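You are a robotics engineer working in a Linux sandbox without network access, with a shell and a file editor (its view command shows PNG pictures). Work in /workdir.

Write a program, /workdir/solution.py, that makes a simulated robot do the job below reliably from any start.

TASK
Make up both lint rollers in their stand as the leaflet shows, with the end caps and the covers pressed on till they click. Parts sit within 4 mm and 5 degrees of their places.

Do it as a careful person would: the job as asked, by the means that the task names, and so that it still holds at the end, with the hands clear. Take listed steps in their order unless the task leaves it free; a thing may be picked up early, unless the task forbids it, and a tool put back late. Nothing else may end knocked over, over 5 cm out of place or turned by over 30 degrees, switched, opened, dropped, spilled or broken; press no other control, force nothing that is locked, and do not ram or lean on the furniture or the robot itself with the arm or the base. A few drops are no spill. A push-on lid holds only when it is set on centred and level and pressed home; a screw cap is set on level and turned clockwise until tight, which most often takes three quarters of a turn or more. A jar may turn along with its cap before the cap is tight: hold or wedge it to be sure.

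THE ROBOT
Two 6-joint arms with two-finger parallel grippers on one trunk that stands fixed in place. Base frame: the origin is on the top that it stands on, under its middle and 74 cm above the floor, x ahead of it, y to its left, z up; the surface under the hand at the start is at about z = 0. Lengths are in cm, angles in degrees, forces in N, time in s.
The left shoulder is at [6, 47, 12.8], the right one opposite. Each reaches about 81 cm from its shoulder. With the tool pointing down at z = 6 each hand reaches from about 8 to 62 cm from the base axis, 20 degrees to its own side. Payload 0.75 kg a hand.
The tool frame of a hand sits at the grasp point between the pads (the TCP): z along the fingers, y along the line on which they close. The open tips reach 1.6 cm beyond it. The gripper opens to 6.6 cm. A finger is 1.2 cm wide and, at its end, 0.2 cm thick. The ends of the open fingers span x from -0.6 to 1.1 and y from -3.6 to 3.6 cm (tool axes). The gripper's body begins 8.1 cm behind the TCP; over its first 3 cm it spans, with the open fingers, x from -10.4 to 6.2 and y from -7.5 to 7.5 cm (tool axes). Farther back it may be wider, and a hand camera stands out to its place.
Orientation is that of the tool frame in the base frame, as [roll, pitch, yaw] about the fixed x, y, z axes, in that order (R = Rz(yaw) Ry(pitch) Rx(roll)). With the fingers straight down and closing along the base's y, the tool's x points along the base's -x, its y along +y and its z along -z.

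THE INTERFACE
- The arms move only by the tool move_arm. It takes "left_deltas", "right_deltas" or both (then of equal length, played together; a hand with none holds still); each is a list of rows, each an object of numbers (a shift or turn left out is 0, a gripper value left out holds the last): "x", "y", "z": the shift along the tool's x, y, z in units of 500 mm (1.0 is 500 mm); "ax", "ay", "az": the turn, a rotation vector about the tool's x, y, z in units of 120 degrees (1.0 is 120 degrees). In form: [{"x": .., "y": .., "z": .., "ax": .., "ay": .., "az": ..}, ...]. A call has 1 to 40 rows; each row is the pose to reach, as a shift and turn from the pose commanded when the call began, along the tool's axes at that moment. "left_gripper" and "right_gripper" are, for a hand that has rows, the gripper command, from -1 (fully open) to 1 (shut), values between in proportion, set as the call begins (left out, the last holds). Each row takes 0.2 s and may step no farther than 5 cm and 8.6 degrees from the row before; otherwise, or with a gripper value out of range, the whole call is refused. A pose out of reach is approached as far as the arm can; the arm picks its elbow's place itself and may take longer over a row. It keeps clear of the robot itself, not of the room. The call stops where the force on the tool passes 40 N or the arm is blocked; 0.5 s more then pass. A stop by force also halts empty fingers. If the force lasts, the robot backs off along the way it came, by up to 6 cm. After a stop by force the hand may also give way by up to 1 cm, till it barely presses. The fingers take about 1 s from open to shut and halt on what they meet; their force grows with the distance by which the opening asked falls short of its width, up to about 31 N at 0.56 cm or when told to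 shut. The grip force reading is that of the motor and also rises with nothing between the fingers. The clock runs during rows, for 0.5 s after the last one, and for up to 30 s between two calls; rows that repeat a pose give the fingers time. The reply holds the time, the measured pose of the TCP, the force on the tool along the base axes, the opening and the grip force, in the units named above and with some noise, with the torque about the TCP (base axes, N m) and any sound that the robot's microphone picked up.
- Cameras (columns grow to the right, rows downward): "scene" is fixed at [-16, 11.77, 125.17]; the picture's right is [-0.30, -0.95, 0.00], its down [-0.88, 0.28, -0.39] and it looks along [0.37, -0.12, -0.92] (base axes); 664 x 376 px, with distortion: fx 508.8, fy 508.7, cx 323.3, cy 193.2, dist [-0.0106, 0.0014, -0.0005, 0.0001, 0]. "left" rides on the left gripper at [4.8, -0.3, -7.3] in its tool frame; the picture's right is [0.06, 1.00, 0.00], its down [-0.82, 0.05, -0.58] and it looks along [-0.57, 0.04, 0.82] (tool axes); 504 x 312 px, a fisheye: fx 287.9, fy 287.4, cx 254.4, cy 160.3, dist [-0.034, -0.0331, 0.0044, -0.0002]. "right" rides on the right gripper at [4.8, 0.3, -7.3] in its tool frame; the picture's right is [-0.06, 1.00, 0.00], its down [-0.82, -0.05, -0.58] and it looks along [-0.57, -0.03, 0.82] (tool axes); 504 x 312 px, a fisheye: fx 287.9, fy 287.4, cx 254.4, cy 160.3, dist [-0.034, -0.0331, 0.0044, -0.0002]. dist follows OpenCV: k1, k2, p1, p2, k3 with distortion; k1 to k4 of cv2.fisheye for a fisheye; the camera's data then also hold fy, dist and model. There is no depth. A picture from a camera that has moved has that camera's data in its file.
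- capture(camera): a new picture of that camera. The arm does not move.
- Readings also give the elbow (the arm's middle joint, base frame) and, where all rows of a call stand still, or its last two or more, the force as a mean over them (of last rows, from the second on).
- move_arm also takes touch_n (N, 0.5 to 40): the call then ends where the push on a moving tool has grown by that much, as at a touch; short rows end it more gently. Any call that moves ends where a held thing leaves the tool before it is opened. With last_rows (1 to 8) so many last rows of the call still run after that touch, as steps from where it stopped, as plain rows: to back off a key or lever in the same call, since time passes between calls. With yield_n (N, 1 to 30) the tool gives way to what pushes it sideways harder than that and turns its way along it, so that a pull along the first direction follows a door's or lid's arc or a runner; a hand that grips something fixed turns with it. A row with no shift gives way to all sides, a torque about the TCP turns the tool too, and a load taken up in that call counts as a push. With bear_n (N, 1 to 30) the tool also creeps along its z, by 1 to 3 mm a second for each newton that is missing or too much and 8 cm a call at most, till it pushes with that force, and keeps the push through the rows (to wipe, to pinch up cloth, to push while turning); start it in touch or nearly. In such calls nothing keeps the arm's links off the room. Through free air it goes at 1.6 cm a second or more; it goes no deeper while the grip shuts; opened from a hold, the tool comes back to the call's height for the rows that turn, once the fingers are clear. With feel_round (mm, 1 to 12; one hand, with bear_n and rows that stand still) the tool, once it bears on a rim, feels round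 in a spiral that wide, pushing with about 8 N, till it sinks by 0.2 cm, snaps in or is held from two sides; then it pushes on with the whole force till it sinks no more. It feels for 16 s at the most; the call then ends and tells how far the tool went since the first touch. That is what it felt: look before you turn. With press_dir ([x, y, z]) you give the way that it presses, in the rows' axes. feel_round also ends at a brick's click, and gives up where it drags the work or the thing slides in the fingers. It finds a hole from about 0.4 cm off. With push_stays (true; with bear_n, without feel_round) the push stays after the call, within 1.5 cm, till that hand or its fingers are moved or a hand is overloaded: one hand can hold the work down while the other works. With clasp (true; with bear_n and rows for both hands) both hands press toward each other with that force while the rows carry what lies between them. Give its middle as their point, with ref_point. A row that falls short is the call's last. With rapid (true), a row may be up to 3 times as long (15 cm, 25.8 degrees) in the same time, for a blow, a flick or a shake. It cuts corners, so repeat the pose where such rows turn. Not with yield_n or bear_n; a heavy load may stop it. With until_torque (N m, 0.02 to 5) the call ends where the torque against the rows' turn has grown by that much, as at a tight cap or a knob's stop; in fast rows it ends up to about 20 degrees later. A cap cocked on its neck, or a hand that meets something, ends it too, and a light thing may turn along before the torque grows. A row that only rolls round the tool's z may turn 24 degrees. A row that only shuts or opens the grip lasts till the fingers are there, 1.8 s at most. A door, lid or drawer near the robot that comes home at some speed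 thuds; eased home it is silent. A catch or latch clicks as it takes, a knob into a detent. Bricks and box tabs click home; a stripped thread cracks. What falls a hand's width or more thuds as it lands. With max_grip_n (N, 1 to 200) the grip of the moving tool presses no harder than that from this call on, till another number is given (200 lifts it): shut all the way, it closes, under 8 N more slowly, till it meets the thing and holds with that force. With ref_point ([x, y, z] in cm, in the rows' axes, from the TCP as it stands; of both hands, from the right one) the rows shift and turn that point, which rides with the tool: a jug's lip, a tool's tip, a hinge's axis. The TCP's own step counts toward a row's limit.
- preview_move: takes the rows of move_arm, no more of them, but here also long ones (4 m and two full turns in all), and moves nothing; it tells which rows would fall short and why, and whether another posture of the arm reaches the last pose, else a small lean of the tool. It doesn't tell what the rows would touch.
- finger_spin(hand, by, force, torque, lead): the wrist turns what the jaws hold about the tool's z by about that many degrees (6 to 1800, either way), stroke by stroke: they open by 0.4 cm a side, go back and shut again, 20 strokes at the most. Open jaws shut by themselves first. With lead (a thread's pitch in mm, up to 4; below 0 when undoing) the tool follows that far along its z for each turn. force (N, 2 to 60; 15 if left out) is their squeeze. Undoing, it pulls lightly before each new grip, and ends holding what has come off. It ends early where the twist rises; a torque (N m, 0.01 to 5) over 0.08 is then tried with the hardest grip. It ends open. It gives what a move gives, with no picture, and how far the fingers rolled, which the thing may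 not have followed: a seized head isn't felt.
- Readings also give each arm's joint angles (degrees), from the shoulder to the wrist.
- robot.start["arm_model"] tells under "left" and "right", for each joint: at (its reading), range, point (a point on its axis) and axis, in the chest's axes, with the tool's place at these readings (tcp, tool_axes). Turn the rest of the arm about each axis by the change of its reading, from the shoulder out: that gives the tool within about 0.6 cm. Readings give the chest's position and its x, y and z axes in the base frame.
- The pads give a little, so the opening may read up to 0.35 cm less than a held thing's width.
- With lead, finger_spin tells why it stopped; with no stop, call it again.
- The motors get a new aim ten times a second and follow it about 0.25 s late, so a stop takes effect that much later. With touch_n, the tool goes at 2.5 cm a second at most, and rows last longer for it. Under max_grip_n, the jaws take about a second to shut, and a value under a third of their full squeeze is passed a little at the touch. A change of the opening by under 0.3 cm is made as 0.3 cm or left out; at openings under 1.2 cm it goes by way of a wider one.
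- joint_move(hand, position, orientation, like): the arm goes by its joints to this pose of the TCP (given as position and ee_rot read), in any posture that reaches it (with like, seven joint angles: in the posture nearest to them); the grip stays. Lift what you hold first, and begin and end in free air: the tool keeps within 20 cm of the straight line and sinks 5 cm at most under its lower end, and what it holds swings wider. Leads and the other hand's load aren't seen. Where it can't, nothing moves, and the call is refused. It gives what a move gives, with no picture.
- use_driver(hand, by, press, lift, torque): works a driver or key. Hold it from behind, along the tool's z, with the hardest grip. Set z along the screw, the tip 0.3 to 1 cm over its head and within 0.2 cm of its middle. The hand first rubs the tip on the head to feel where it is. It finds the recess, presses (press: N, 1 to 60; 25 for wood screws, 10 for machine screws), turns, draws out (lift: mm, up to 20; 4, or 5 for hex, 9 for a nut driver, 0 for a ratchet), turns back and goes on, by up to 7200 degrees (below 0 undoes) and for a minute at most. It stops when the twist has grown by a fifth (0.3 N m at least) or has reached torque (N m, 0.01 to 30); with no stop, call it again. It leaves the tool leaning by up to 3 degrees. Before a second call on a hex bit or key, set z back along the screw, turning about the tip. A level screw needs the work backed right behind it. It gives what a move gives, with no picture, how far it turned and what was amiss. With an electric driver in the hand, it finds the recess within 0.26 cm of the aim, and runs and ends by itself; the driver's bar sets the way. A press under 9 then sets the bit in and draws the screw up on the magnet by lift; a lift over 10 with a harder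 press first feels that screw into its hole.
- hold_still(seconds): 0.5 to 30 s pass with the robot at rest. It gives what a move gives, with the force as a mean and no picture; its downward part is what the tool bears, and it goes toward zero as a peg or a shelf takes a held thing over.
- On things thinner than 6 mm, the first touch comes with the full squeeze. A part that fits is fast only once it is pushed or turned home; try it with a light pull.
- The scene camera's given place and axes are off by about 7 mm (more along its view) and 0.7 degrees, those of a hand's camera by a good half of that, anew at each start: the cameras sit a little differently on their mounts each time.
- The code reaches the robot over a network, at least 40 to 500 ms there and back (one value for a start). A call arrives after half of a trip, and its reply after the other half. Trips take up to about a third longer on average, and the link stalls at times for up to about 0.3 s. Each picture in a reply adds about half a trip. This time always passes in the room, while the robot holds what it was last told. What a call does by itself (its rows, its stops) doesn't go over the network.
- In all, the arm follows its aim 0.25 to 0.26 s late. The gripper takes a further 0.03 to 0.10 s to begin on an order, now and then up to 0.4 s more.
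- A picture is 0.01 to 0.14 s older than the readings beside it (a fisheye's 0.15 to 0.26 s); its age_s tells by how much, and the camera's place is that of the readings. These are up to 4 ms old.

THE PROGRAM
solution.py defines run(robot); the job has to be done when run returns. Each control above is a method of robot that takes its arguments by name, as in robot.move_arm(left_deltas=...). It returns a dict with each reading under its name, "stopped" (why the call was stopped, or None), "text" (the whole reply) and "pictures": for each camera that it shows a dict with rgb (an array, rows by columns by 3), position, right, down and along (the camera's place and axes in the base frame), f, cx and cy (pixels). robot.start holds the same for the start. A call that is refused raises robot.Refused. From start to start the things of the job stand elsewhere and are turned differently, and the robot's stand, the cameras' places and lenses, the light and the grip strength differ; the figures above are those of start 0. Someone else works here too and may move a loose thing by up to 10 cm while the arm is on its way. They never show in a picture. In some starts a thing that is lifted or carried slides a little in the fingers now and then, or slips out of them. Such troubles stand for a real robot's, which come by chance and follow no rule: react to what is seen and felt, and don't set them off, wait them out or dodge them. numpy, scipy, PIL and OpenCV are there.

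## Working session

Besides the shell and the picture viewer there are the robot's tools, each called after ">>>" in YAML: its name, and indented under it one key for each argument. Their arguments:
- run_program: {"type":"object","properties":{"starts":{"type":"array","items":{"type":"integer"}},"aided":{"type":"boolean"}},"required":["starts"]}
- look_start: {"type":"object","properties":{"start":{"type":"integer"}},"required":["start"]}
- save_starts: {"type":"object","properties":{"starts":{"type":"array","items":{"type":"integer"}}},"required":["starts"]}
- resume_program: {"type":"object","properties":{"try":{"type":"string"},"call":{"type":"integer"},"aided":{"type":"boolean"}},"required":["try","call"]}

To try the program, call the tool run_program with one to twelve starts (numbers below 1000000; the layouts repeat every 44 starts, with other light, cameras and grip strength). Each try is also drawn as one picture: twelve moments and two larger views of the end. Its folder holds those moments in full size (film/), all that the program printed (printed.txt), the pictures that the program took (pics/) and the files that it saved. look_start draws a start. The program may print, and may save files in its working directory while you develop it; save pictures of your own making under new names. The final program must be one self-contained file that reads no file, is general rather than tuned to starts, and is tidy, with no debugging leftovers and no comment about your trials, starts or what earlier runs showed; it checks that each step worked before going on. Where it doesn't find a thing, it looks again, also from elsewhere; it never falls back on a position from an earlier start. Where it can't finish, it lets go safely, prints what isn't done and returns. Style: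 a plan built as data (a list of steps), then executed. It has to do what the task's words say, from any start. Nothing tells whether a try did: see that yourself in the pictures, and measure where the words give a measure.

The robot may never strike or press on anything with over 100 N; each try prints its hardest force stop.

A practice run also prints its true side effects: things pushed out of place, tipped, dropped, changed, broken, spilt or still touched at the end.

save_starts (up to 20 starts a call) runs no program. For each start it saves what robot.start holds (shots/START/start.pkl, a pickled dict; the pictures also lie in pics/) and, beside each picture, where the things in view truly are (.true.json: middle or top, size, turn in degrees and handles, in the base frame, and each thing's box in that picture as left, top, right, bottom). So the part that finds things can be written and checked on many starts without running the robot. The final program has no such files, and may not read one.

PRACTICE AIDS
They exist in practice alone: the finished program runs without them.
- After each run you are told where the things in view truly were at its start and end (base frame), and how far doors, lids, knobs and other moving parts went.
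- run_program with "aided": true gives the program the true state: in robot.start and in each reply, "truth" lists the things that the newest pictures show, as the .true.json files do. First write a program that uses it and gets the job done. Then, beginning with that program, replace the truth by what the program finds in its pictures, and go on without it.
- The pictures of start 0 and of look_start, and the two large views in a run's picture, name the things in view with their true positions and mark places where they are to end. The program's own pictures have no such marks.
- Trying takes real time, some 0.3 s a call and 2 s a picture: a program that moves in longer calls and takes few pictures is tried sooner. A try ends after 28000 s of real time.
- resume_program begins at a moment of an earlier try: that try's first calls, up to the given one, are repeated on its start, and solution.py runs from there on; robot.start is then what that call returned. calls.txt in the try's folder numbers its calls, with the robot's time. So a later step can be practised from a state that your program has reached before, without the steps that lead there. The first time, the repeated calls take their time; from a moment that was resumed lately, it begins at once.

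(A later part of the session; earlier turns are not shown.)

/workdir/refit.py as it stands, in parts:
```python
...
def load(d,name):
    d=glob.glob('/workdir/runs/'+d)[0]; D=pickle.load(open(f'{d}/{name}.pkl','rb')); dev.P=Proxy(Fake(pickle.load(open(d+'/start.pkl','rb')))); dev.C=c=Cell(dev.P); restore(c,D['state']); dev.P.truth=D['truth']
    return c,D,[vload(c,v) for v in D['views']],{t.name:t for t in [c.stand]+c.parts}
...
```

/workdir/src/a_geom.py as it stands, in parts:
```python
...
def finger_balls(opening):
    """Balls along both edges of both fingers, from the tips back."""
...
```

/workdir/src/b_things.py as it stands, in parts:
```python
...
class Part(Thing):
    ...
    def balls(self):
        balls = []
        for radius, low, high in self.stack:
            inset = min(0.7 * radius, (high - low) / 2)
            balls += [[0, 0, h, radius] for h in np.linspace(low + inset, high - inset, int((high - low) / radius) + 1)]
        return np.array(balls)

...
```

```bash
cd /workdir && cat dev.py solution.py ov.py refit.py; ls runs | tail -8; ls shots | wc -l
```

```text
"""dev harness: logging, checkpoints"""
import sys,pickle,warnings,time,glob,os; sys.path.insert(0,'/workdir'); warnings.simplefilter('ignore')
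import main as M
from main import *
np.set_printoptions(precision=2,suppress=True,linewidth=200)
NAMES={'handle':'roller handle','roll':'sticky roll','cap':'end cap','cover':'roller cover'}
class Proxy:
    def __init__(s,r): s.r=r; s.start=r.start; s.Refused=r.Refused; s.n=0; s.truth={}; s.t=0; s.note(r.start)
    def note(s,rep):
        for t in rep.get('truth') or []: s.truth[t['name']]=dict(t,n=s.n)
        s.t=rep.get('t',s.t); s.last=rep
    def __getattr__(s,k):
        def f(**a):
            s.n+=1
            try: rep=getattr(s.r,k)(**a)
            except s.Refused as e: print('  #%d refused'%s.n,k,str(e)[:150]); raise
            s.note(rep)
            extra=[l for l in rep['text'].splitlines() if k!='capture' and not l.startswith(('t:','left_','right_','chest','left joints','right joints'))]
            if extra: print('  #%d'%s.n,k,'TEXT',extra)
            return rep
        return f
P=None; C=None; VERBOSE=1
class Tee:
    def __init__(s): s.f=open("log.txt","w"); s.o=sys.stdout
    def write(s,t):
        s.f.write(t); s.f.flush(); s.b=getattr(s,"b","")+t
        while "\n" in s.b:
            l,s.b=s.b.split("\n",1)
            if l.startswith(("LEFT","Could","Not done")): s.o.write(l[:260]+"\n")
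    def flush(s): s.o.flush()
def tname(p): return p.name.split()[0]+' '+NAMES[p.kind]
def terr(p):
    t=P.truth.get(tname(p)); s=P.truth.get('lint roller stand')
    if not t or not s or p.pose is None: return ''
    rel=place(inv(C.stand.pose),p.middle)+np.array(s['centre'])*[1,1,0]
    return 'true %s tilt %s (#%d) err %s'%(t['centre'],t.get('tilt'),t['n'],rel-t['centre'])
def draw(v,things,k=2):
    im=cv2.resize(np.clip(v.rgb*1.3,0,255).astype(np.uint8)[...,::-1],None,fx=k,fy=k,interpolation=cv2.INTER_CUBIC)
    def dot(u,col): cv2.circle(im,(int((u[0]+.5)*k),int((u[1]+.5)*k)),1,col,-1)
    for t in things:
        for s in t.shapes:
            for u in v.project(place(t.pose_in(v),v.outline(t,s)[0])): dot(u,(0,255,255))
        for m in v.match(t,3):
            for u,e in zip(v.project(place(t.pose_in(v),m.points)),m.errors()): dot(u,(0,255,0) if abs(e)<1.2 else (0,0,255))
    return im
def state(c):
    return dict(arms=[{k:getattr(a,k) for k in('errors','colour_cast','aim','drag','mount','joints','reading','opening')} for a in c.arms],board=c.board.pose,stand=c.stand.pose,cradles=c.cradles,
        parts=[(p.pose,p.holder and p.holder.side,p.fitted,p.last_seen) for p in c.parts],clicked=[p.clicked for p in c.parts],n=P.n if P else 0,random=c.random.bit_generator.state)
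def restore(c,s):
    for a,d in zip(c.arms,s['arms']): a.__dict__.update(d); a.load=None
    c.board.pose,c.stand.pose,c.cradles=s['board'],s['stand'],s['cradles']; c.random.bit_generator.state=s['random']
    for p,(p.pose,h,p.fitted,p.last_seen) in zip(c.parts,s['parts']):
        p.holder=h and [a for a in c.arms if a.side==h][0]
        if h: p.holder.load=p
    for p,k in zip(c.parts,s.get('clicked',[0]*8)): p.clicked=k
def vdump(v): return dict(side=v.arm.side,pic=v.picture,states=list(v.states.values()))
def vload(c,d):
    keep=[(a.joints,a.reading,a.opening) for a in c.arms]
    for a,s in zip(c.arms,d['states']): a.joints,a.reading,a.opening=s
    v=View(d['pic'],[a for a in c.arms if a.side==d['side']][0])
    for a,s in zip(c.arms,keep): a.joints,a.reading,a.opening=s
    return v
def checkpoint(tag=''):
    pickle.dump(state(C),open('ck%04d.pkl'%P.n,'wb')); print('== #%d t=%.0f'%(P.n,P.t),tag,flush=True)
_vi=View.__init__
def vi(s,picture,arm=None): _vi(s,picture,arm); s.picture=picture
View.__init__=vi
def hook():
    _fit=M.fit; _slide=Arm.slide; _id=Cell.identify; _cg=M.choose_grasp
    def fit(doubts,views,nudge=False):
        if sys._getframe(1).f_code.co_name=='identify': return _fit(doubts,views,nudge)
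        before=[t.pose for t in doubts]; pickle.dump(dict(state=state(C),doubts=[(t.name,d) for t,d in doubts.items()],views=[vdump(v) for v in views],nudge=nudge,truth=P.truth),open('fit%04d.pkl'%P.n,'wb'))
        r=_fit(doubts,views,nudge)
        for t,b,q in zip(doubts,before,r):
            m=shift(getattr(t,'length',0)/2*Z); g=gap(b@m,t.pose@m)
            print('  #%d fit %s %.2f moved %.2f cm %.1f deg'%(P.n,t.name,q,norm(g[:3]),deg(norm(g[3:]))),*((terr(t),'mis',np.array(t.misplacement()) if t.base.pose is not None and nudge else '') if isinstance(t,Part) else ()))
        cv2.imwrite('fit%04d.jpg'%P.n,np.hstack([draw(v,doubts) for v in views])); return r
    def slide(s,goal,*a,**k):
        g0=gap(s.tool,goal); _slide(s,goal,*a,**k); g=gap(s.tool,goal)
        if VERBOSE: print('  #%d slide'%P.n,sys._getframe(1).f_code.co_name,g0[:3],'left',g[:3],'%.1f deg'%deg(norm(g[3:])),'F',s.force,'w',s.opening)
    def identify(s,views,low,high):
        miss=s.missing(); t=time.time(); pickle.dump(dict(state=state(C),views=[vdump(v) for v in views],low=low,high=high,truth=P.truth),open('id%04d.pkl'%P.n,'wb')); _id(s,views,low,high)
        print('  #%d identify %d views %.0f s'%(P.n,len(views),time.time()-t))
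        for p in miss:
            if p.pose is None: print('    ',p.name,'MISSING')
            else: print('    ',p.name,p.middle,'axis',p.pose[:3,2],terr(p))
    def cg(c,p):
        t=time.time(); a,q,h=r=_cg(c,p); print('  grasp',a.side,'h %.1f pitch %.0f'%(h[2,3],-deg(np.arcsin(h[2,2]))),'cam','under' if h[2,0]<0 else 'over','tool z',(p.pose@h)[:3,2],'%.1f s'%(time.time()-t)); return r
    M.fit=fit; Arm.slide=slide; Cell.identify=identify; M.choose_grasp=cg
def begin(robot,resume=None):
    global P,C
    P=Proxy(robot); hook(); sys.stdout=Tee()
    if resume:
        d,n=resume; d=glob.glob('/workdir/runs/'+d)[0]; P.start=pickle.load(open(d+'/start.pkl','rb')); P.note(P.start); C=Cell(P); restore(C,pickle.load(open(d+'/ck%04d.pkl'%n,'rb'))); P.n=n
    else: C=Cell(P)
    pickle.dump(P.start,open('start.pkl','wb'))
    return C,{p.name:p for p in C.parts}
def whole(robot,resume=None,upto=None):
    c,N=begin(robot,resume); plan=M.make_plan(c)[:upto]
    if resume: plan[0].finished=True
    for st in plan:
        def act(cell,part,f=st.action,st=st):
            checkpoint('begin '+st.text); f(cell,part)
        st.action=act
    try: M.execute(c,plan)
    finally: checkpoint('end'); print('LEFT',[s.text for s in plan if not s.done],'RETRIES',[(s.text,s.attempts) for s in plan if s.attempts>1])
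import sys; sys.path.insert(0,'/workdir')
import dev
def run(robot): dev.whole(robot)
import sys,cv2,numpy as np,glob
d=glob.glob('runs/'+sys.argv[1])[0]; T=[]
for n in sys.argv[2:]:
    im=cv2.imread(f'{d}/fit{int(n):04d}.jpg')
    for i in range(im.shape[1]//1008):
        t=cv2.resize(im[:,i*1008:i*1008+1008],None,fx=.62,fy=.62,interpolation=cv2.INTER_AREA); cv2.putText(t,n,(4,16),0,.55,(0,255,255),1); T.append(t)
c=3 if len(T)>4 else 2
while len(T)%c: T.append(T[0]*0)
cv2.imwrite('my/a.png',np.vstack([np.hstack(T[i:i+c]) for i in range(0,len(T),c)]))
import dev
from dev import *
class Fake:
    Refused=RuntimeError
    def __init__(s,st): s.start=st
def load(d,name):
    d=glob.glob('/workdir/runs/'+d)[0]; D=pickle.load(open(f'{d}/{name}.pkl','rb')); dev.P=Proxy(Fake(pickle.load(open(d+'/start.pkl','rb')))); dev.C=c=Cell(dev.P); restore(c,D['state']); dev.P.truth=D['truth']
    return c,D,[vload(c,v) for v in D['views']],{t.name:t for t in [c.stand]+c.parts}
if __name__=='__main__':
    d=sys.argv[1]; ims=[]
    for n in sys.argv[2:] or sorted(f[-8:-4] for f in glob.glob(f'runs/{d}/fit*.pkl')):
        c,D,V,N=load(d,'fit%04d'%int(n)); doubts={N[k]:x for k,x in D['doubts']}; t=time.time(); r=fit(doubts,V,D['nudge'])
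        for p,q in zip(doubts,r): print(n,p.name,'%.2f'%q,*((terr(p),np.array(p.misplacement()) if D['nudge'] else '') if isinstance(p,Part) else ()))
        ims+=[cv2.resize(draw(v,doubts),None,fx=.62,fy=.62,interpolation=cv2.INTER_AREA) for v in V]
    while len(ims)%3: ims.append(ims[0]*0)
    cv2.imwrite('my/a.png',np.vstack([np.hstack(ims[i:i+3]) for i in range(0,len(ims),3)]))
012_start0
013_start0
014_start0
015_start0
016_start0
017_start0
017_start15
017_start3
48
```

View /workdir/start0/pics/000_scene.png

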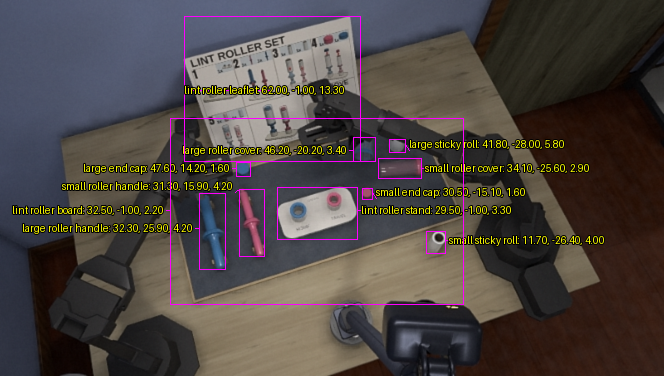

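```bash
cd /workdir && grep -v "slide" runs/017_start0/log.txt | cut -c1-220 | head -120; ls runs/017_start0 | head -30; ls shots/0 shots/0/*
```

```text
== #0 t=0 begin look over the workplace
  #122 identify 26 views 11 s
     large handle [32.05 25.97  4.13] axis [ 1. -0.  0.] true [32.3, 25.9, 4.2] tilt 90 (#122) err [-0.03  0.05 -0.07]
     large roll [ 41.42 -28.07   5.79] axis [ 0. -0.  1.] true [41.8, -28.0, 5.8] tilt 0 (#122) err [ 0.03 -0.05 -0.01]
     large cap [47.35 14.16  1.57] axis [ 0.01 -0.02  1.  ] true [47.6, 14.2, 1.6] tilt 0 (#122) err [ 0.   -0.01 -0.03]
     large cover [ 45.82 -20.36   3.4 ] axis [ 0.91 -0.42 -0.01] true [46.2, -20.2, 3.4] tilt 90 (#122) err [-0.   -0.13  0.  ]
     small handle [31.   15.96  4.12] axis [ 1. -0.  0.] true [31.3, 15.9, 4.2] tilt 90 (#122) err [-0.05  0.03 -0.08]
     small roll [ 11.33 -26.31   4.  ] axis [-0.  0.  1.] true [11.7, -26.4, 4.0] tilt 0 (#122) err [ 0.03 -0.01 -0.  ]
     small cap [ 30.12 -15.11   1.62] axis [0.05 0.09 0.99] true [30.5, -15.1, 1.6] tilt 0 (#122) err [-0.02 -0.04  0.02]
     small cover [ 33.71 -25.62   2.91] axis [ 0.22  0.98 -0.02] true [34.1, -25.6, 2.9] tilt 90 (#122) err [ 0.01 -0.04  0.01]
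== #122 t=159 begin set the large handle in its place
  grasp left h 13.5 pitch 15 cam over tool z [-0.26  0.   -0.97] 0.1 s
  #129 fit large handle 0.80 moved 0.18 cm 0.4 deg true [32.3, 25.9, 4.2] tilt 90 (#129) err [-0.13  0.02 -0.22] mis 
  #132 fit large handle 0.79 moved 0.13 cm 0.6 deg true [32.3, 25.9, 4.2] tilt 90 (#132) err [-0.19 -0.01 -0.33] mis 
  #149 fit large handle 0.61 moved 0.43 cm 1.2 deg true [29.9, 4.0, 19.0] tilt 0 (#149) err [-0.08  0.02 -0.01] mis [0.26 6.73 0.55]
  #149 fit stand 0.84 moved 0.07 cm 0.0 deg
  #173 fit large handle 0.48 moved 0.18 cm 0.1 deg true [30.1, 3.8, 12.3] tilt 0 (#173) err [ 0.1  -0.04 -0.16] mis [ 0.13 -0.13  0.15]
  #173 fit stand 0.77 moved 0.04 cm 0.0 deg
== #173 t=236 begin set the small handle in its place
  grasp left h 12.5 pitch 15 cam over tool z [-0.26  0.   -0.97] 0.1 s
  #182 fit small handle 0.82 moved 0.24 cm 0.7 deg true [31.3, 15.9, 4.2] tilt 90 (#182) err [-0.11  0.02 -0.23] mis 
  #185 fit small handle 0.81 moved 0.08 cm 0.2 deg true [31.3, 15.9, 4.2] tilt 90 (#185) err [-0.11 -0.02 -0.16] mis 
  #204 fit small handle 0.84 moved 0.32 cm 0.7 deg true [29.9, -5.5, 18.0] tilt 0 (#204) err [ 0.02 -0.07  0.05] mis [0.25 6.78 0.42]
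  #204 fit stand 0.85 moved 0.02 cm 0.1 deg
Could not set the small handle in its place: the small handle did not go on.
== #212 t=292 begin set the small handle in its place
  #217 refused joint_move it found no way there; nothing moved
  #219 refused joint_move it found no way there; nothing moved
  #221 refused joint_move it found no way there; nothing moved
  #236 fit small handle 0.74 moved 0.10 cm 1.1 deg true [29.9, -5.7, 17.8] tilt 1 (#236) err [-0.01 -0.04 -0.01] mis [0.41 6.52 1.42]
  #236 fit stand 0.70 moved 0.05 cm 0.0 deg
  #260 fit small handle 0.62 moved 0.09 cm 0.6 deg true [30.1, -5.8, 11.3] tilt 0 (#260) err [-0.03 -0.03  0.  ] mis [0.1  0.03 0.55]
  #260 fit stand 0.86 moved 0.05 cm 0.1 deg
== #260 t=366 begin set the large roll in its place
  grasp right h 7.9 pitch 15 cam under tool z [-0.    0.97 -0.26] 0.1 s
  #270 fit large roll 0.77 moved 0.22 cm 1.2 deg true [41.8, -28.0, 5.8] tilt 0 (#270) err [-0.03 -0.23 -0.04] mis 
  #273 fit large roll 0.76 moved 0.08 cm 0.8 deg true [41.8, -28.0, 5.8] tilt 0 (#273) err [-0.   -0.16 -0.03] mis 
  #283 refused joint_move it found no way there; nothing moved
  #289 refused joint_move it found no way there; nothing moved
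  #290 move_arm TEXT ["left hand out of reach, approached as far as the arm can: row 8 (row 8: the arm would meet the robot's body; short by 1.7 cm and 5.0 degrees)"]
  #291 refused joint_move it found no way there; nothing moved
  #292 move_arm TEXT ["left hand out of reach, approached as far as the arm can: row 1 (row 1: the arm would meet the robot's body; short by 1.6 cm and 5.0 degrees)"]
  #293 refused joint_move it found no way there; nothing moved
  #294 move_arm TEXT ['left hand out of reach, approached as far as the arm can: row 13 (row 13: joint 5 at its end (1 is at the shoulder); short by 0.6 cm and 2.0 degrees)']
  #298 fit large roll 0.87 moved 0.05 cm 0.3 deg true [30.0, 3.7, 30.0] tilt 1 (#298) err [-0.02  0.01  0.04] mis [ 0.19 13.64  1.21]
  #298 fit large handle 0.46 moved 0.18 cm 0.3 deg true [30.1, 3.8, 12.3] tilt 0 (#298) err [-0.01 -0.04 -0.2 ] mis [ 0.07 -0.17  0.29]
  #330 fit large roll 0.90 moved 0.19 cm 0.2 deg true [30.2, 3.8, 16.6] tilt 0 (#330) err [-0.08  0.01 -0.02] mis [0.1  0.1  0.74]
  #330 fit large handle 0.53 moved 0.13 cm 0.8 deg true [30.1, 3.8, 12.3] tilt 0 (#330) err [ 0.03 -0.09 -0.12] mis [ 0.24 -0.09  0.84]
== #330 t=462 begin set the small roll in its place
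  grasp right h 6.0 pitch 30 cam under tool z [ 0.85  0.15 -0.5 ] 0.2 s
  #339 fit small roll 0.78 moved 0.11 cm 2.3 deg true [11.7, -26.4, 4.0] tilt 0 (#339) err [-0.02 -0.02  0.03] mis 
  #344 fit small roll 0.70 moved 0.17 cm 2.8 deg true [11.7, -26.4, 4.0] tilt 0 (#344) err [0.15 0.   0.02] mis 
  #363 fit small roll 0.86 moved 0.39 cm 1.8 deg true [29.9, -5.9, 27.2] tilt 1 (#363) err [-0.02  0.04  0.01] mis [ 0.11 11.79  1.6 ]
  #363 fit small handle 0.84 moved 0.16 cm 0.7 deg true [30.1, -5.8, 11.3] tilt 0 (#363) err [-0.01 -0.08 -0.18] mis [ 0.15 -0.15  0.66]
  #392 fit small roll 0.79 moved 0.11 cm 0.5 deg true [30.0, -5.8, 15.6] tilt 0 (#392) err [ 0.04  0.05 -0.11] mis [ 0.03 -0.02  0.1 ]
  #392 fit small handle 0.65 moved 0.11 cm 0.2 deg true [30.1, -5.8, 11.3] tilt 0 (#392) err [-0.09  0.01 -0.09] mis [ 0.09 -0.06  0.17]
== #392 t=547 begin set the large cap in its place
  grasp left h 2.1 pitch 65 cam under tool z [ 0.31  0.29 -0.9 ] 0.1 s
  #401 fit large cap 0.73 moved 0.20 cm 0.7 deg true [47.6, 14.2, 1.6] tilt 0 (#401) err [ 0.09  0.07 -0.16] mis 
  #404 fit large cap 0.68 moved 0.14 cm 1.8 deg true [47.6, 14.2, 1.6] tilt 0 (#404) err [ 0.08  0.   -0.04] mis 
  #427 fit large cap 0.62 moved 0.28 cm 0.8 deg true [30.0, 3.7, 26.6] tilt 0 (#427) err [-0.    0.03  0.05] mis [0.15 4.2  0.54]
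  #427 fit large handle 0.62 moved 0.13 cm 0.0 deg true [30.1, 3.8, 12.3] tilt 0 (#427) err [ 0.03  0.02 -0.15] mis [ 0.04 -0.12  0.02]
  #427 fit large roll 0.86 moved 0.10 cm 0.3 deg true [30.2, 3.8, 16.6] tilt 0 (#427) err [-0.01 -0.03 -0.06] mis [0.09 0.1  0.3 ]
  #450 fit large cap 0.75 moved 0.68 cm 1.3 deg true [30.7, 4.2, 22.6] tilt 2 (#450) err [-0.04  0.    0.06] mis [0.24 0.18 0.52]
  #450 fit large handle 0.63 moved 0.32 cm 0.8 deg true [30.4, 4.0, 12.3] tilt 2 (#450) err [-0.05 -0.03 -0.12] mis [ 0.17 -0.09  0.76]
  #450 fit large roll 0.72 moved 0.52 cm 1.1 deg true [30.6, 4.1, 16.6] tilt 2 (#450) err [-0.06 -0.04  0.03] mis [0.14 0.16 0.39]
== #450 t=625 begin press the large cap on till it clicks
  #464 move_arm TEXT ['heard: snap']
  #474 fit large cap 0.72 moved 0.06 cm 0.8 deg true [30.5, 4.1, 22.5] tilt 2 (#474) err [-0.   -0.04 -0.04] mis [0.47 0.05 0.34]
  #474 fit large handle 0.36 moved 0.20 cm 0.1 deg true [30.3, 3.9, 12.3] tilt 2 (#474) err [-0.23  0.01 -0.19] mis [ 0.13 -0.16  0.14]
  #474 fit large roll 0.78 moved 0.40 cm 1.5 deg true [30.5, 4.0, 16.6] tilt 2 (#474) err [-0.03 -0.06  0.  ] mis [0.33 0.2  1.63]
== #474 t=657 begin set the small cap in its place
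  grasp right h 1.9 pitch 65 cam over tool z [ 0.32  0.13 -0.94] 0.1 s
  #484 fit small cap 0.78 moved 0.10 cm 4.0 deg true [30.5, -15.1, 1.6] tilt 0 (#484) err [ 0.08 -0.11  0.13] mis 
  #487 fit small cap 0.71 moved 0.04 cm 0.1 deg true [30.5, -15.1, 1.6] tilt 0 (#487) err [ 0.07 -0.14  0.11] mis 
  #508 fit small cap 0.81 moved 0.11 cm 2.4 deg true [30.2, -5.8, 24.3] tilt 2 (#508) err [ 0.09 -0.02  0.  ] mis [0.19 3.78 2.69]
  #508 fit small handle 0.69 moved 0.09 cm 0.6 deg true [30.1, -5.8, 11.3] tilt 0 (#508) err [ 0.08 -0.06 -0.08] mis [ 0.18 -0.05  0.6 ]
  #508 fit small roll 0.73 moved 0.04 cm 0.2 deg true [30.0, -5.8, 15.6] tilt 0 (#508) err [ 0.08 -0.01 -0.06] mis [0.11 0.02 0.76]
  #523 fit small cap 0.66 moved 0.09 cm 0.1 deg true [30.1, -5.8, 20.6] tilt 0 (#523) err [ 0.04 -0.04 -0.01] mis [ 0.4  -0.44  0.59]
  #523 fit small handle 0.42 moved 0.59 cm 0.2 deg true [30.1, -5.8, 11.3] tilt 0 (#523) err [-0.33  0.14  0.43] mis [0.38 0.46 0.15]
  #523 fit small roll 0.37 moved 0.23 cm 0.2 deg true [30.0, -5.8, 15.6] tilt 0 (#523) err [ 0.11 -0.   -0.26] mis [ 0.36 -0.69  0.33]
== #523 t=727 begin press the small cap on till it clicks
  #541 move_arm TEXT ['heard: snap']
  #550 fit small cap 0.60 moved 0.63 cm 1.1 deg true [30.1, -5.8, 20.5] tilt 0 (#550) err [-0.07 -0.02 -0.03] mis [0.28 0.08 2.54]
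  #550 fit small handle 0.60 moved 0.18 cm 1.5 deg true [30.1, -5.8, 11.3] tilt 0 (#550) err [-0.02 -0.06 -0.21] mis [ 0.23 -0.17  1.51]
  #550 fit small roll 0.31 moved 0.10 cm 0.1 deg true [30.0, -5.8, 15.6] tilt 0 (#550) err [ 0.03 -0.02 -0.1 ] mis [0.08 0.1  1.52]
== #550 t=763 begin set the large cover in its place
  grasp right h 5.4 pitch 15 cam over tool z [-0.24  0.11 -0.96] 0.1 s
  #559 fit large cover 0.41 moved 0.49 cm 2.7 deg true [46.0, -20.7, 3.4] tilt 90 (#559) err [-0.1   0.25 -0.28] mis 
  #562 fit large cover 0.36 moved 0.31 cm 1.7 deg true [46.0, -20.7, 3.4] tilt 90 (#562) err [-0.38  0.37 -0.22] mis 
  #580 fit large cover 0.46 moved 0.66 cm 2.1 deg true [29.8, 3.5, 32.5] tilt 3 (#580) err [-0.17 -0.18 -0.07] mis [ 0.56 14.8   2.17]
  #580 fit large handle 0.60 moved 0.25 cm 1.8 deg true [30.1, 3.7, 12.3] tilt 0 (#580) err [-0.14  0.    0.16] mis [0.32 0.2  1.83]
  #580 fit large roll 0.74 moved 0.21 cm 0.4 deg true [30.1, 3.7, 16.6] tilt 0 (#580) err [-0.02 -0.05 -0.17] mis [ 0.12 -0.34  1.6 ]
  #580 fit large cap 0.49 moved 0.19 cm 0.1 deg true [30.1, 3.7, 22.5] tilt 0 (#580) err [-0.08 -0.03 -0.06] mis [ 0.36 -0.32  1.88]
  #612 fit large cover 0.37 moved 0.50 cm 1.3 deg true [30.1, 3.8, 17.5] tilt 0 (#612) err [-0.23 -0.22 -0.32] mis [ 0.3  -0.76  0.05]
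  #612 fit large handle 0.22 moved 0.52 cm 0.9 deg true [30.1, 3.8, 12.3] tilt 0 (#612) err [-0.1   0.09  0.47] mis [0.12 0.5  0.93]
  #612 fit large roll 0.47 moved 0.14 cm 1.2 deg true [30.1, 3.8, 16.6] tilt 0 (#612) err [-0.01 -0.12  0.04] mis [ 0.12 -0.42  1.57]
  #612 fit large cap 0.15 moved 0.17 cm 0.0 deg true [30.1, 3.8, 22.5] tilt 0 (#612) err [-0.07 -0.03 -0.08] mis [ 0.2  -0.65  0.9 ]
== #612 t=844 begin press the large cover on till it clicks
  #627 move_arm TEXT ['heard: snap']
  #637 fit large cover 0.53 moved 0.60 cm 0.0 deg true [30.1, 3.8, 17.4] tilt 0 (#637) err [-0.07 -0.01 -0.04] mis [0.29 0.04 1.04]
  #637 fit large handle 0.45 moved 0.35 cm 0.3 deg true [30.1, 3.8, 12.3] tilt 0 (#637) err [ 0.33  0.04 -0.15] mis [ 0.33 -0.12  0.34]
  #637 fit large roll 0.21 moved 0.55 cm 0.3 deg true [30.1, 3.8, 16.6] tilt 0 (#637) err [-0.54 -0.11 -0.05] mis [0.91 0.1  0.57]
  #637 fit large cap 0.00 moved 0.00 cm 0.0 deg true [30.1, 3.8, 22.5] tilt 0 (#637) err [-0.    0.    0.07] mis [0.33 0.12 0.34]
== #637 t=880 begin set the small cover in its place
  grasp right h 4.4 pitch 15 cam over tool z [-0.06 -0.27 -0.96] 0.1 s
  #646 fit small cover 0.55 moved 0.85 cm 6.1 deg true [33.8, -25.5, 2.9] tilt 90 (#646) err [0.24 0.31 0.75] mis 
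  #649 fit small cover 0.57 moved 0.07 cm 0.5 deg true [33.8, -25.5, 2.9] tilt 90 (#649) err [0.24 0.29 0.69] mis 
  #667 fit small cover 0.52 moved 0.69 cm 5.3 deg true [30.7, -5.5, 29.5] tilt 7 (#667) err [-0.08 -0.13 -0.02] mis [ 0.06 13.14  5.41]
  #667 fit small handle 0.59 moved 0.08 cm 0.0 deg true [30.1, -5.8, 11.3] tilt 0 (#667) err [ 0.03 -0.03 -0.1 ] mis [ 0.03 -0.07  0.05]
  #667 fit small roll 0.64 moved 0.10 cm 0.5 deg true [30.1, -5.8, 15.6] tilt 0 (#667) err [-0.01 -0.04 -0.13] mis [ 0.08 -0.03  0.48]
  #667 fit small cap 0.82 moved 0.07 cm 0.1 deg true [30.1, -5.8, 20.5] tilt 0 (#667) err [ 0.01 -0.01  0.  ] mis [0.04 0.   0.13]
  #680 fit small cover 0.57 moved 0.07 cm 1.1 deg true [30.1, -5.9, 28.0] tilt 2 (#680) err [-0.11 -0.11 -0.01] mis [ 0.35 11.49  1.43]
  #680 fit small handle 0.61 moved 0.06 cm 0.2 deg true [30.1, -5.8, 11.3] tilt 0 (#680) err [ 0.01 -0.06  0.02] mis [0.03 0.05 0.17]
  #680 fit small roll 0.78 moved 0.06 cm 0.1 deg true [30.1, -5.8, 15.6] tilt 0 (#680) err [-0.05 -0.05 -0.05] mis [ 0.06 -0.07  0.11]
  #680 fit small cap 0.87 moved 0.10 cm 0.1 deg true [30.1, -5.8, 20.5] tilt 0 (#680) err [-0.03 -0.06 -0.02] mis [ 0.07 -0.15  0.21]
  #712 fit small cover 0.51 moved 0.40 cm 1.3 deg true [30.1, -5.8, 16.5] tilt 0 (#712) err [-0.22 -0.03 -0.32] mis [ 0.47 -0.44  0.74]
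  #712 fit small handle 0.37 moved 0.39 cm 0.6 deg true [30.1, -5.8, 11.3] tilt 0 (#712) err [0.3  0.14 0.15] mis [0.44 0.18 0.58]
  #712 fit small roll 0.26 moved 1.64 cm 0.2 deg true [30.1, -5.8, 15.6] tilt 0 (#712) err [-1.35 -0.91  0.28] mis [1.97 0.15 0.7 ]
  #712 fit small cap 0.44 moved 0.14 cm 0.1 deg true [30.1, -5.8, 20.5] tilt 0 (#712) err [-0.06 -0.06 -0.05] mis [ 0.33 -0.3   0.67]
calls.txt
ck0000.pkl
ck0122.pkl
ck0173.pkl
ck0212.pkl
ck0260.pkl
ck0330.pkl
ck0392.pkl
ck0450.pkl
ck0474.pkl
ck0523.pkl
ck0550.pkl
ck0612.pkl
ck0637.pkl
ck0712.pkl
ck0741.pkl
ck0745.pkl
film
film.png
fit0129.jpg
fit0129.pkl
fit0132.jpg
fit0132.pkl
fit0149.jpg
fit0149.pkl
fit0173.jpg
fit0173.pkl
fit0182.jpg
fit0182.pkl
fit0185.jpg
shots/0/start.pkl

shots/0:
pics
start.pkl

shots/0/pics:
000_left.json
000_left.png
000_left.true.json
000_right.json
000_right.png
000_right.true.json
000_scene.json
000_scene.png
000_scene.true.json
```

```bash
cd /workdir && sed -n '/#204 fit small handle/,/#260 fit/p' runs/017_start0/log.txt | cut -c1-200; sed -n '283,296p' runs/017_start0/calls.txt | cut -c1-330; echo; sed -n '/== #4[5-9][0-9].*small cap in/,/press the small/p' runs/017_start3/log.txt | cut -c1-230 | head -70
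```

```text
  #204 fit small handle 0.84 moved 0.32 cm 0.7 deg true [29.9, -5.5, 18.0] tilt 0 (#204) err [ 0.02 -0.07  0.05] mis [0.25 6.78 0.42]
  #204 fit stand 0.85 moved 0.02 cm 0.1 deg
  #205 slide reach [ 0.2  -0.28 -1.84] left [ 0.07  0.03 -0.35] 0.5 deg F [-1.   0.3  2.8] w 1.79
  #206 slide reach [ 0.07  0.03 -0.35] left [-0.02  0.06  0.08] 0.2 deg F [-0.9  0.9  2.2] w 1.79
  #207 slide lower [-0.01  0.04 -0.4 ] left [-0.08  0.09 -0.19] 0.2 deg F [-1.  -0.9  3.1] w 1.79
  #208 slide lower [-0.05  0.07 -0.4 ] left [-0.02  0.01 -0.33] 1.2 deg F [ 0.6 -4.   7.4] w 1.79
  #209 slide lower [-0.03  0.04 -0.33] left [-0.03  0.01 -0.33] 1.2 deg F [ 0.2 -4.9  8.8] w 1.79
  #210 slide reach [-0.05  0.03  0.66] left [ 0.1  -0.08  1.07] 2.2 deg F [-1.  -0.8 -5.4] w 1.79
  #211 slide reach [ 0.1  -0.08  1.07] left [-0.07  0.01  0.11] 0.1 deg F [ 1.5  0.1 -5.8] w 1.82
Could not set the small handle in its place: the small handle did not go on.
== #212 t=292 begin set the small handle in its place
  #217 refused joint_move it found no way there; nothing moved
  #219 refused joint_move it found no way there; nothing moved
  #221 refused joint_move it found no way there; nothing moved
  #236 fit small handle 0.74 moved 0.10 cm 1.1 deg true [29.9, -5.7, 17.8] tilt 1 (#236) err [-0.01 -0.04 -0.01] mis [0.41 6.52 1.42]
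  #236 fit stand 0.70 moved 0.05 cm 0.0 deg
  #237 slide reach [ 0.19 -0.02 -1.59] left [-0.03  0.03 -0.39] 0.5 deg F [-0.2 -1.3  2.4] w 1.82
  #238 slide reach [-0.03  0.03 -0.39] left [-0.06 -0.12  0.15] 0.4 deg F [0.3 2.8 2.1] w 1.82
  #239 slide lower [-0.04 -0.07 -0.4 ] left [-0.02  0.01  0.01] 0.4 deg F [0.1 2.6 2.5] w 1.82
  #240 slide lower [-0.03 -0.02 -0.4 ] left [ 0.01  0.08 -0.12] 0.2 deg F [ 1.  -0.4  3.4] w 1.82
  #241 slide lower [-0.    0.04 -0.4 ] left [ 0.04 -0.01 -0.05] 0.4 deg F [ 0.4 -1.5  4.3] w 1.82
  #242 slide lower [ 0.02  0.01 -0.4 ] left [ 0.02  0.07 -0.01] 0.1 deg F [ 1.2 -1.6  3.3] w 1.82
  #243 slide lower [ 0.02  0.05 -0.4 ] left [ 0.01  0.05 -0.04] 0.2 deg F [ 1.6 -1.7  3.5] w 1.82
  #244 slide lower [ 0.02  0.05 -0.4 ] left [ 0.06 -0.03  0.06] 0.2 deg F [ 0.1 -1.7  3.3] w 1.82
  #245 slide lower [ 0.05  0.   -0.4 ] left [-0.03 -0.04 -0.02] 0.0 deg F [-0.4 -0.4  3.6] w 1.82
  #246 slide lower [-0.   -0.03 -0.4 ] left [-0.05  0.   -0.03] 0.1 deg F [ 0.1 -2.4  3.9] w 1.82
  #247 slide lower [-0.03 -0.01 -0.4 ] left [-0.02 -0.02  0.08] 0.1 deg F [ 0.8 -2.3  3.2] w 1.82
  #248 slide lower [-0.03 -0.01 -0.4 ] left [-0.04 -0.03 -0.08] 0.1 deg F [ 0.6 -2.5  3.4] w 1.82
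  #249 slide lower [-0.04 -0.02 -0.4 ] left [-0.01 -0.01  0.1 ] 0.2 deg F [ 1.4 -1.4  3.1] w 1.82
  #250 slide lower [-0.02 -0.02 -0.4 ] left [-0.    0.04  0.01] 0.2 deg F [ 0.6 -1.9  3.7] w 1.82
  #252 slide let_go [-5.82  3.41  1.86] left [0.02 0.04 0.16] 0.1 deg F [  0.7 -10.1  -3.2] w 4.0
  #260 fit small handle 0.62 moved 0.09 cm 0.6 deg true [30.1, -5.8, 11.3] tilt 0 (#260) err [-0.03 -0.03  0.  ] mis [0.1  0.03 0.55]
283 410.2 s joint_move
284 412.1 s joint_move
285 414.6 s move_arm
286 415.7 s move_arm
287 419.2 s move_arm
288 420.4 s hold_still
289 420.6 s capture
290 421.9 s hold_still
291 422.1 s capture
292 423.9 s move_arm
293 425.0 s move_arm
294 426.1 s move_arm
295 427.3 s move_arm
296 428.4 s move_arm

== #450 t=544 begin set the small cap in its place
  grasp left h 1.9 pitch 65 cam over tool z [ 0.04 -0.41 -0.91] 0.1 s
  #458 fit small cap 0.78 moved 0.11 cm 3.2 deg true [46.4, 11.4, 1.6] tilt 0 (#458) err [ 0.13 -0.05  0.06] mis 
  #459 slide reach [ 0.16 -1.2  -3.31] left [-0.11 -0.12 -0.08] 0.2 deg F [ 3.3 -1.2  4.8] w 4.61
  #461 fit small cap 0.00 moved 0.00 cm 0.0 deg true [40.2, 17.5, 1.6] tilt 0 (#461) err [ 6.33 -6.15  0.06] mis 
  #462 slide take [0. 0. 7.] left [0.09 0.05 0.6 ] 0.5 deg F [ 0.2  1.1 -6. ] w 4.61
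Could not set the small cap in its place: the small cap is not where it was.
== #463 t=560 begin set the small cap in its place
  #478 identify 3 views 0 s
     small cap [40.27 17.43  1.53] axis [-0.06  0.14  0.99] true [40.2, 17.5, 1.6] tilt 0 (#478) err [ 0.16 -0.09 -0.07]
  grasp left h 1.9 pitch 65 cam over tool z [-0.34  0.02 -0.94] 0.1 s
  #484 fit small cap 0.78 moved 0.16 cm 2.9 deg true [40.2, 17.5, 1.6] tilt 0 (#484) err [ 0.2  -0.16  0.06] mis 
  #485 slide reach [-0.94 -0.07 -3.13] left [-0.05 -0.04 -0.07] 0.4 deg F [ 0.9 -1.1  3.4] w 4.61
  #487 fit small cap 0.71 moved 0.06 cm 0.1 deg true [40.2, 17.5, 1.6] tilt 0 (#487) err [ 0.16 -0.15  0.03] mis 
  #488 slide reach [-1.42  0.09 -3.29] left [-0.03 -0.07  0.18] 0.4 deg F [15.  -9.  -0.3] w 4.61
  #489 slide reach [-0.03 -0.07  0.18] left [ 0.02 -0.02  0.17] 0.2 deg F [ 8.4 -4.4 -3.1] w 4.61
  #490 slide reach [ 0.02 -0.02  0.17] left [0.04 0.01 0.14] 0.2 deg F [-0.1 -0.1 -4.9] w 4.61
  #492 slide take [0. 0. 7.] left [0.08 0.03 0.24] 0.5 deg F [-0.4  0.5 -5.2] w 2.48
  #500 refused joint_move it found no way there; nothing moved
  #501 move_arm TEXT ["right hand out of reach, approached as far as the arm can: row 34 (row 34: the arm would meet the robot's body; short by 0.4 cm and 1.0 degrees)"]
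  #502 refused joint_move it found no way there; nothing moved
  #504 refused joint_move it found no way there; nothing moved
  #509 fit small cap 0.59 moved 0.70 cm 6.3 deg true [30.1, -3.8, 26.1] tilt 23 (#509) err [-0.05 -0.12 -0.1 ] mis [1.9  5.49 5.16]
  #509 fit small handle 0.68 moved 0.10 cm 0.2 deg true [30.1, -5.7, 11.3] tilt 0 (#509) err [-0.05 -0.07 -0.09] mis [ 0.11 -0.06  0.25]
  #509 fit small roll 0.79 moved 0.08 cm 0.9 deg true [30.0, -5.7, 15.6] tilt 0 (#509) err [ 0.06 -0.07 -0.07] mis [0.06 0.02 1.07]
  #510 move_arm TEXT ['stops so far: 1, the hardest at 41 N', 'stopped in row 6 (right hand): the force on the tool passed its limit at 41 N (the readings are from after the stop) (hand on the other arm); the commanded pose is now
Could not set the small cap in its place: the left arm stopped in row 6 (right hand): the force on the tool passed its limit at 41 N (the readings are from after the stop) (hand on the other arm); the commanded pose is now the mea
  #511 hold_still TEXT ['stops so far: 1, the hardest at 41 N']
== #511 t=626 begin set the small cap in its place
  #512 joint_move TEXT ['stops so far: 1, the hardest at 41 N']
  #513 joint_move TEXT ['stops so far: 1, the hardest at 41 N']
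  #514 joint_move TEXT ['stops so far: 1, the hardest at 41 N']
  #515 joint_move TEXT ['stops so far: 1, the hardest at 41 N']
  #516 joint_move TEXT ['stops so far: 1, the hardest at 41 N']
  #517 move_arm TEXT ['stops so far: 1, the hardest at 41 N']
  #518 joint_move TEXT ['stops so far: 1, the hardest at 41 N']
  #519 joint_move TEXT ['stops so far: 1, the hardest at 41 N']
  #520 hold_still TEXT ['stops so far: 1, the hardest at 41 N']
  #522 joint_move TEXT ['stops so far: 1, the hardest at 41 N']
  #523 joint_move TEXT ['stops so far: 1, the hardest at 41 N']
  #524 joint_move TEXT ['stops so far: 1, the hardest at 41 N']
  #525 joint_move TEXT ['stops so far: 1, the hardest at 41 N']
  #526 hold_still TEXT ['stops so far: 1, the hardest at 41 N']
  #528 hold_still TEXT ['stops so far: 1, the hardest at 41 N']
  #529 fit small cap 0.55 moved 0.06 cm 10.4 deg true [30.3, -5.7, 24.6] tilt 21 (#529) err [-0.08 -0.01 -0.14] mis [ 0.12  3.99 10.51]
  #529 fit small handle 0.62 moved 0.18 cm 0.5 deg true [30.1, -5.7, 11.3] tilt 0 (#529) err [ 0.11 -0.02 -0.12] mis [ 0.23 -0.09  0.53]
  #529 fit small roll 0.65 moved 0.13 cm 0.2 deg true [30.0, -5.7, 15.6] tilt 0 (#529) err [ 0.09 -0.   -0.05] mis [0.1  0.07 0.31]
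  #530 move_arm TEXT ['stops so far: 1, the hardest at 41 N']
  #530 slide reach [-0.29  0.11 -1.72] left [ 0.07 -0.05  0.44] 1.2 deg F [  9.1 -15.5   4.6] w 2.48
  #531 move_arm TEXT ['stops so far: 1, the hardest at 41 N']
  #531 slide reach [ 0.07 -0.05  0.44] left [-0.02  0.02  0.02] 0.4 deg F [  9.6 -15.4   5.6] w 2.48
  #532 joint_move TEXT ['stops so far: 1, the hardest at 41 N']
  #533 hold_still TEXT ['stops so far: 1, the hardest at 41 N']
  #535 joint_move TEXT ['stops so far: 1, the hardest at 41 N']
  #536 joint_move TEXT ['stops so far: 1, the hardest at 41 N']
  #537 joint_move TEXT ['stops so far: 1, the hardest at 41 N']
  #538 joint_move TEXT ['stops so far: 1, the hardest at 41 N']
  #539 hold_still TEXT ['stops so far: 1, the hardest at 41 N']
  #541 hold_still TEXT ['stops so far: 1, the hardest at 41 N']
  #542 fit small cap 0.82 moved 0.12 cm 20.5 deg true [30.1, -5.7, 23.1] tilt 23 (#542) err [-0.04  0.04 -0.06] mis [ 0.3   2.67 20.87]
  #542 fit small handle 0.57 moved 0.21 cm 0.4 deg true [30.1, -5.7, 11.3] tilt 0 (#542) err [ 0.07  0.01 -0.18] mis [ 0.21 -0.15  0.38]
  #542 fit small roll 0.82 moved 0.16 cm 0.2 deg true [30.0, -5.7, 15.6] tilt 0 (#542) err [ 0.06  0.01 -0.1 ] mis [0.1  0.08 0.25]
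  #543 move_arm TEXT ['stops so far: 1, the hardest at 41 N']
  #543 slide reach [ 0.41  0.11 -0.33] left [-0.12  0.02 -0.26] 0.6 deg F [-0.7 -0.4  2.8] w 2.48
  #544 joint_move TEXT ['stops so far: 1, the hardest at 41 N']
  #545 hold_still TEXT ['stops so far: 1, the hardest at 41 N']
  #547 joint_move TEXT ['stops so far: 1, the hardest at 41 N']
  #548 joint_move TEXT ['stops so far: 1, the hardest at 41 N']
  #549 joint_move TEXT ['stops so far: 1, the hardest at 41 N']
  #550 hold_still TEXT ['stops so far: 1, the hardest at 41 N']
```

```bash
cd /workdir && cat > t9.py <<'E'
from refit import *
for d,n in (('017_start3',509),('017_start3',529),('017_start0',298),('017_start0',204),('017_start0',236)):
    c,D,V,N=load(d,'fit%04d'%n)
    print(d,n)
    for v in V:
        (L,sl),(R,sr)=v.states.items()
        bl=L.balls(sl[0],np.vstack([finger_balls(sl[2]),HAND_BALLS])); br=R.balls(sr[0],np.vstack([finger_balls(sr[2]),HAND_BALLS]))
        g=norm(bl[:,None,:3]-br[None,:,:3],axis=-1)-bl[:,None,3]-br[None,:,3]
        i,j=np.unravel_index(g.argmin(),g.shape)
        print('  ',v.arm.side,'gap %.1f'%g.min(),i-32,j-32,'L',v.tools[L][:3,3],v.tools[L][:3,2],'R',v.tools[R][:3,3],v.tools[R][:3,2],deg(sl[0]),deg(sr[0]), 'pole',min((np.hypot(b[:,0],b[:,1])-b[:,3]).min() for b in (bl,br)))
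E
python3 t9.py; ls runs/017_start3/film runs/017_start3/pics | head -30
```

```text
017_start3 509
   right gap 5.9 -30 -32 L [30.03 -4.79 26.48] [ 0.01 -0.44 -0.9 ] R [ 32.95 -12.61  24.58] [-0.37  0.72 -0.59] [ -61.1   31.9   40.1  -11.4   85.2 -150.4] [ 30.4   8.6  91.2  54.2  82.2 -75.8] pole 21.68061353158779
   right gap 0.1 -26 -17 L [30.01 -3.84 27.21] [ 0.01 -0.43 -0.91] R [30.33 -9.44 26.15] [0.92 0.04 0.39] [ -60.8   30.8   40.4  -11.1   86.9 -149.6] [  80.8   19.3  113.9 -114.3   97.7  -38.2] pole 11.903441012274417
   left gap 0.1 -26 -17 L [30.01 -3.81 27.25] [ 0.01 -0.43 -0.91] R [30.34 -9.41 26.18] [0.92 0.04 0.39] [ -60.8   30.7   40.4  -11.1   87.  -149.6] [  80.8   19.4  113.8 -114.4   97.8  -38.2] pole 11.879583385365489
017_start3 529
   right gap 5.6 -29 -31 L [30.16 -5.52 25.74] [-0.06 -0.46 -0.89] R [ 31.84 -12.97  23.27] [-0.19  0.81 -0.56] [ -59.7   34.6   37.4  -16.4   86.2 -128.7] [ 31.2   0.1 106.1  59.3  66.9 -89.6] pole 22.49412513403368
   right gap 7.0 -30 -30 L [30.14 -5.58 25.72] [-0.06 -0.46 -0.89] R [21.85 -9.05 20.51] [0.85 0.39 0.34] [ -59.8   34.8   37.2  -16.3   86.3 -128.7] [  92.3   17.8  131.  -118.9   96.5  -33.7] pole 11.066507724946236
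   left gap 7.0 -30 -30 L [30.14 -5.59 25.71] [-0.06 -0.46 -0.89] R [21.84 -9.02 20.51] [0.86 0.39 0.34] [ -59.8   34.8   37.2  -16.3   86.3 -128.7] [  92.3   17.8  131.  -118.9   96.5  -33.7] pole 11.066507724946236
017_start0 298
   left gap 5.5 -30 -30 L [31.51 11.26 24.99] [-0.06 -0.97  0.22] R [29.26  3.52 33.04] [ 0.84  0.47 -0.27] [ -30.5    7.5  126.7 -120.6   79.9  -97.2] [ 81.2  11.1  84.1 -73.8  50.   83.5] pole 10.041953635825184
   left gap 18.6 18 11 L [16.46 37.42 20.4 ] [0.51 0.86 0.02] R [29.25  3.56 32.9 ] [ 0.84  0.47 -0.27] [-88.5   1.2 136.7  38.1 125.3  46.7] [ 81.2  11.3  84.  -73.8  50.   83.5] pole 10.015081532149495
   right gap 18.6 18 11 L [16.46 37.42 20.43] [0.51 0.86 0.02] R [29.25  3.56 32.89] [ 0.84  0.47 -0.27] [-88.5   1.3 136.6  38.1 125.3  46.7] [ 81.2  11.3  84.  -73.8  50.   83.5] pole 10.015081532149495
017_start0 204
   right gap 7.5 -32 -12 L [29.11 -5.25 21.19] [ 0.74 -0.63 -0.26] R [ 33.48 -12.16  11.19] [-0.57  0.61 -0.55] [-77.1  15.6 101.   99.2  36.6  59.8] [ 30.3  26.4  93.1  55.   81.7 -79.4] pole 12.315984881079121
   right gap 5.0 -12 -30 L [29.17 -5.21 20.96] [ 0.74 -0.62 -0.26] R [ 20.6  -10.88  14.58] [ 0.61  0.69 -0.39] [-77.   15.7 101.2  99.2  36.6  59.8] [  83.8   -9.6  144.1 -115.4   34.  -105.5] pole 12.391546977114935
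   left gap 5.1 -12 -30 L [29.17 -5.21 20.93] [ 0.74 -0.62 -0.26] R [ 20.6  -10.89  14.55] [ 0.61  0.69 -0.39] [-77.   15.7 101.2  99.2  36.6  59.8] [  83.9   -9.6  144.2 -115.4   34.  -105.5] pole 12.391546977114935
017_start0 236
   right gap 5.4 -24 -12 L [29.18 -5.52 20.96] [ 0.83 -0.49 -0.27] R [ 30.37 -12.59  12.93] [-0.19  0.65 -0.74] [ -80.3   20.    93.9  -92.2  -47.9 -113.5] [ 37.5   5.6 113.   49.7  53.6 -65.5] pole 9.457837378774077
   right gap 4.5 14 -22 L [29.18 -5.52 20.69] [ 0.83 -0.49 -0.28] R [16.49 -8.39  9.41] [ 0.86  0.45 -0.23] [ -80.2   20.2   94.1  -92.1  -47.8 -113.5] [ 103.    17.5  131.4  -95.5   69.4 -147. ] pole 9.213987635662628
   left gap 4.4 14 -22 L [29.18 -5.52 20.66] [ 0.83 -0.49 -0.28] R [16.47 -8.35  9.42] [ 0.86  0.45 -0.23] [ -80.2   20.2   94.1  -92.1  -47.8 -113.5] [ 103.    17.5  131.3  -95.5   69.4 -147. ] pole 9.166594064859385
runs/017_start3/film:
00_0s.png
01_34s.png
02_69s.png
03_117s.png
04_172s.png
05_241s.png
06_332s.png
07_456s.png
08_594s.png
09_733s.png
10_858s.png
11_962s.png

runs/017_start3/pics:
000_left.json
000_left.png
000_right.json
000_right.png
000_scene.json
000_scene.png
005_scene.json
005_scene.png
011_left.json
011_left.png
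019_left.json
019_left.png
024_left.json
024_left.png
029_left.json
```

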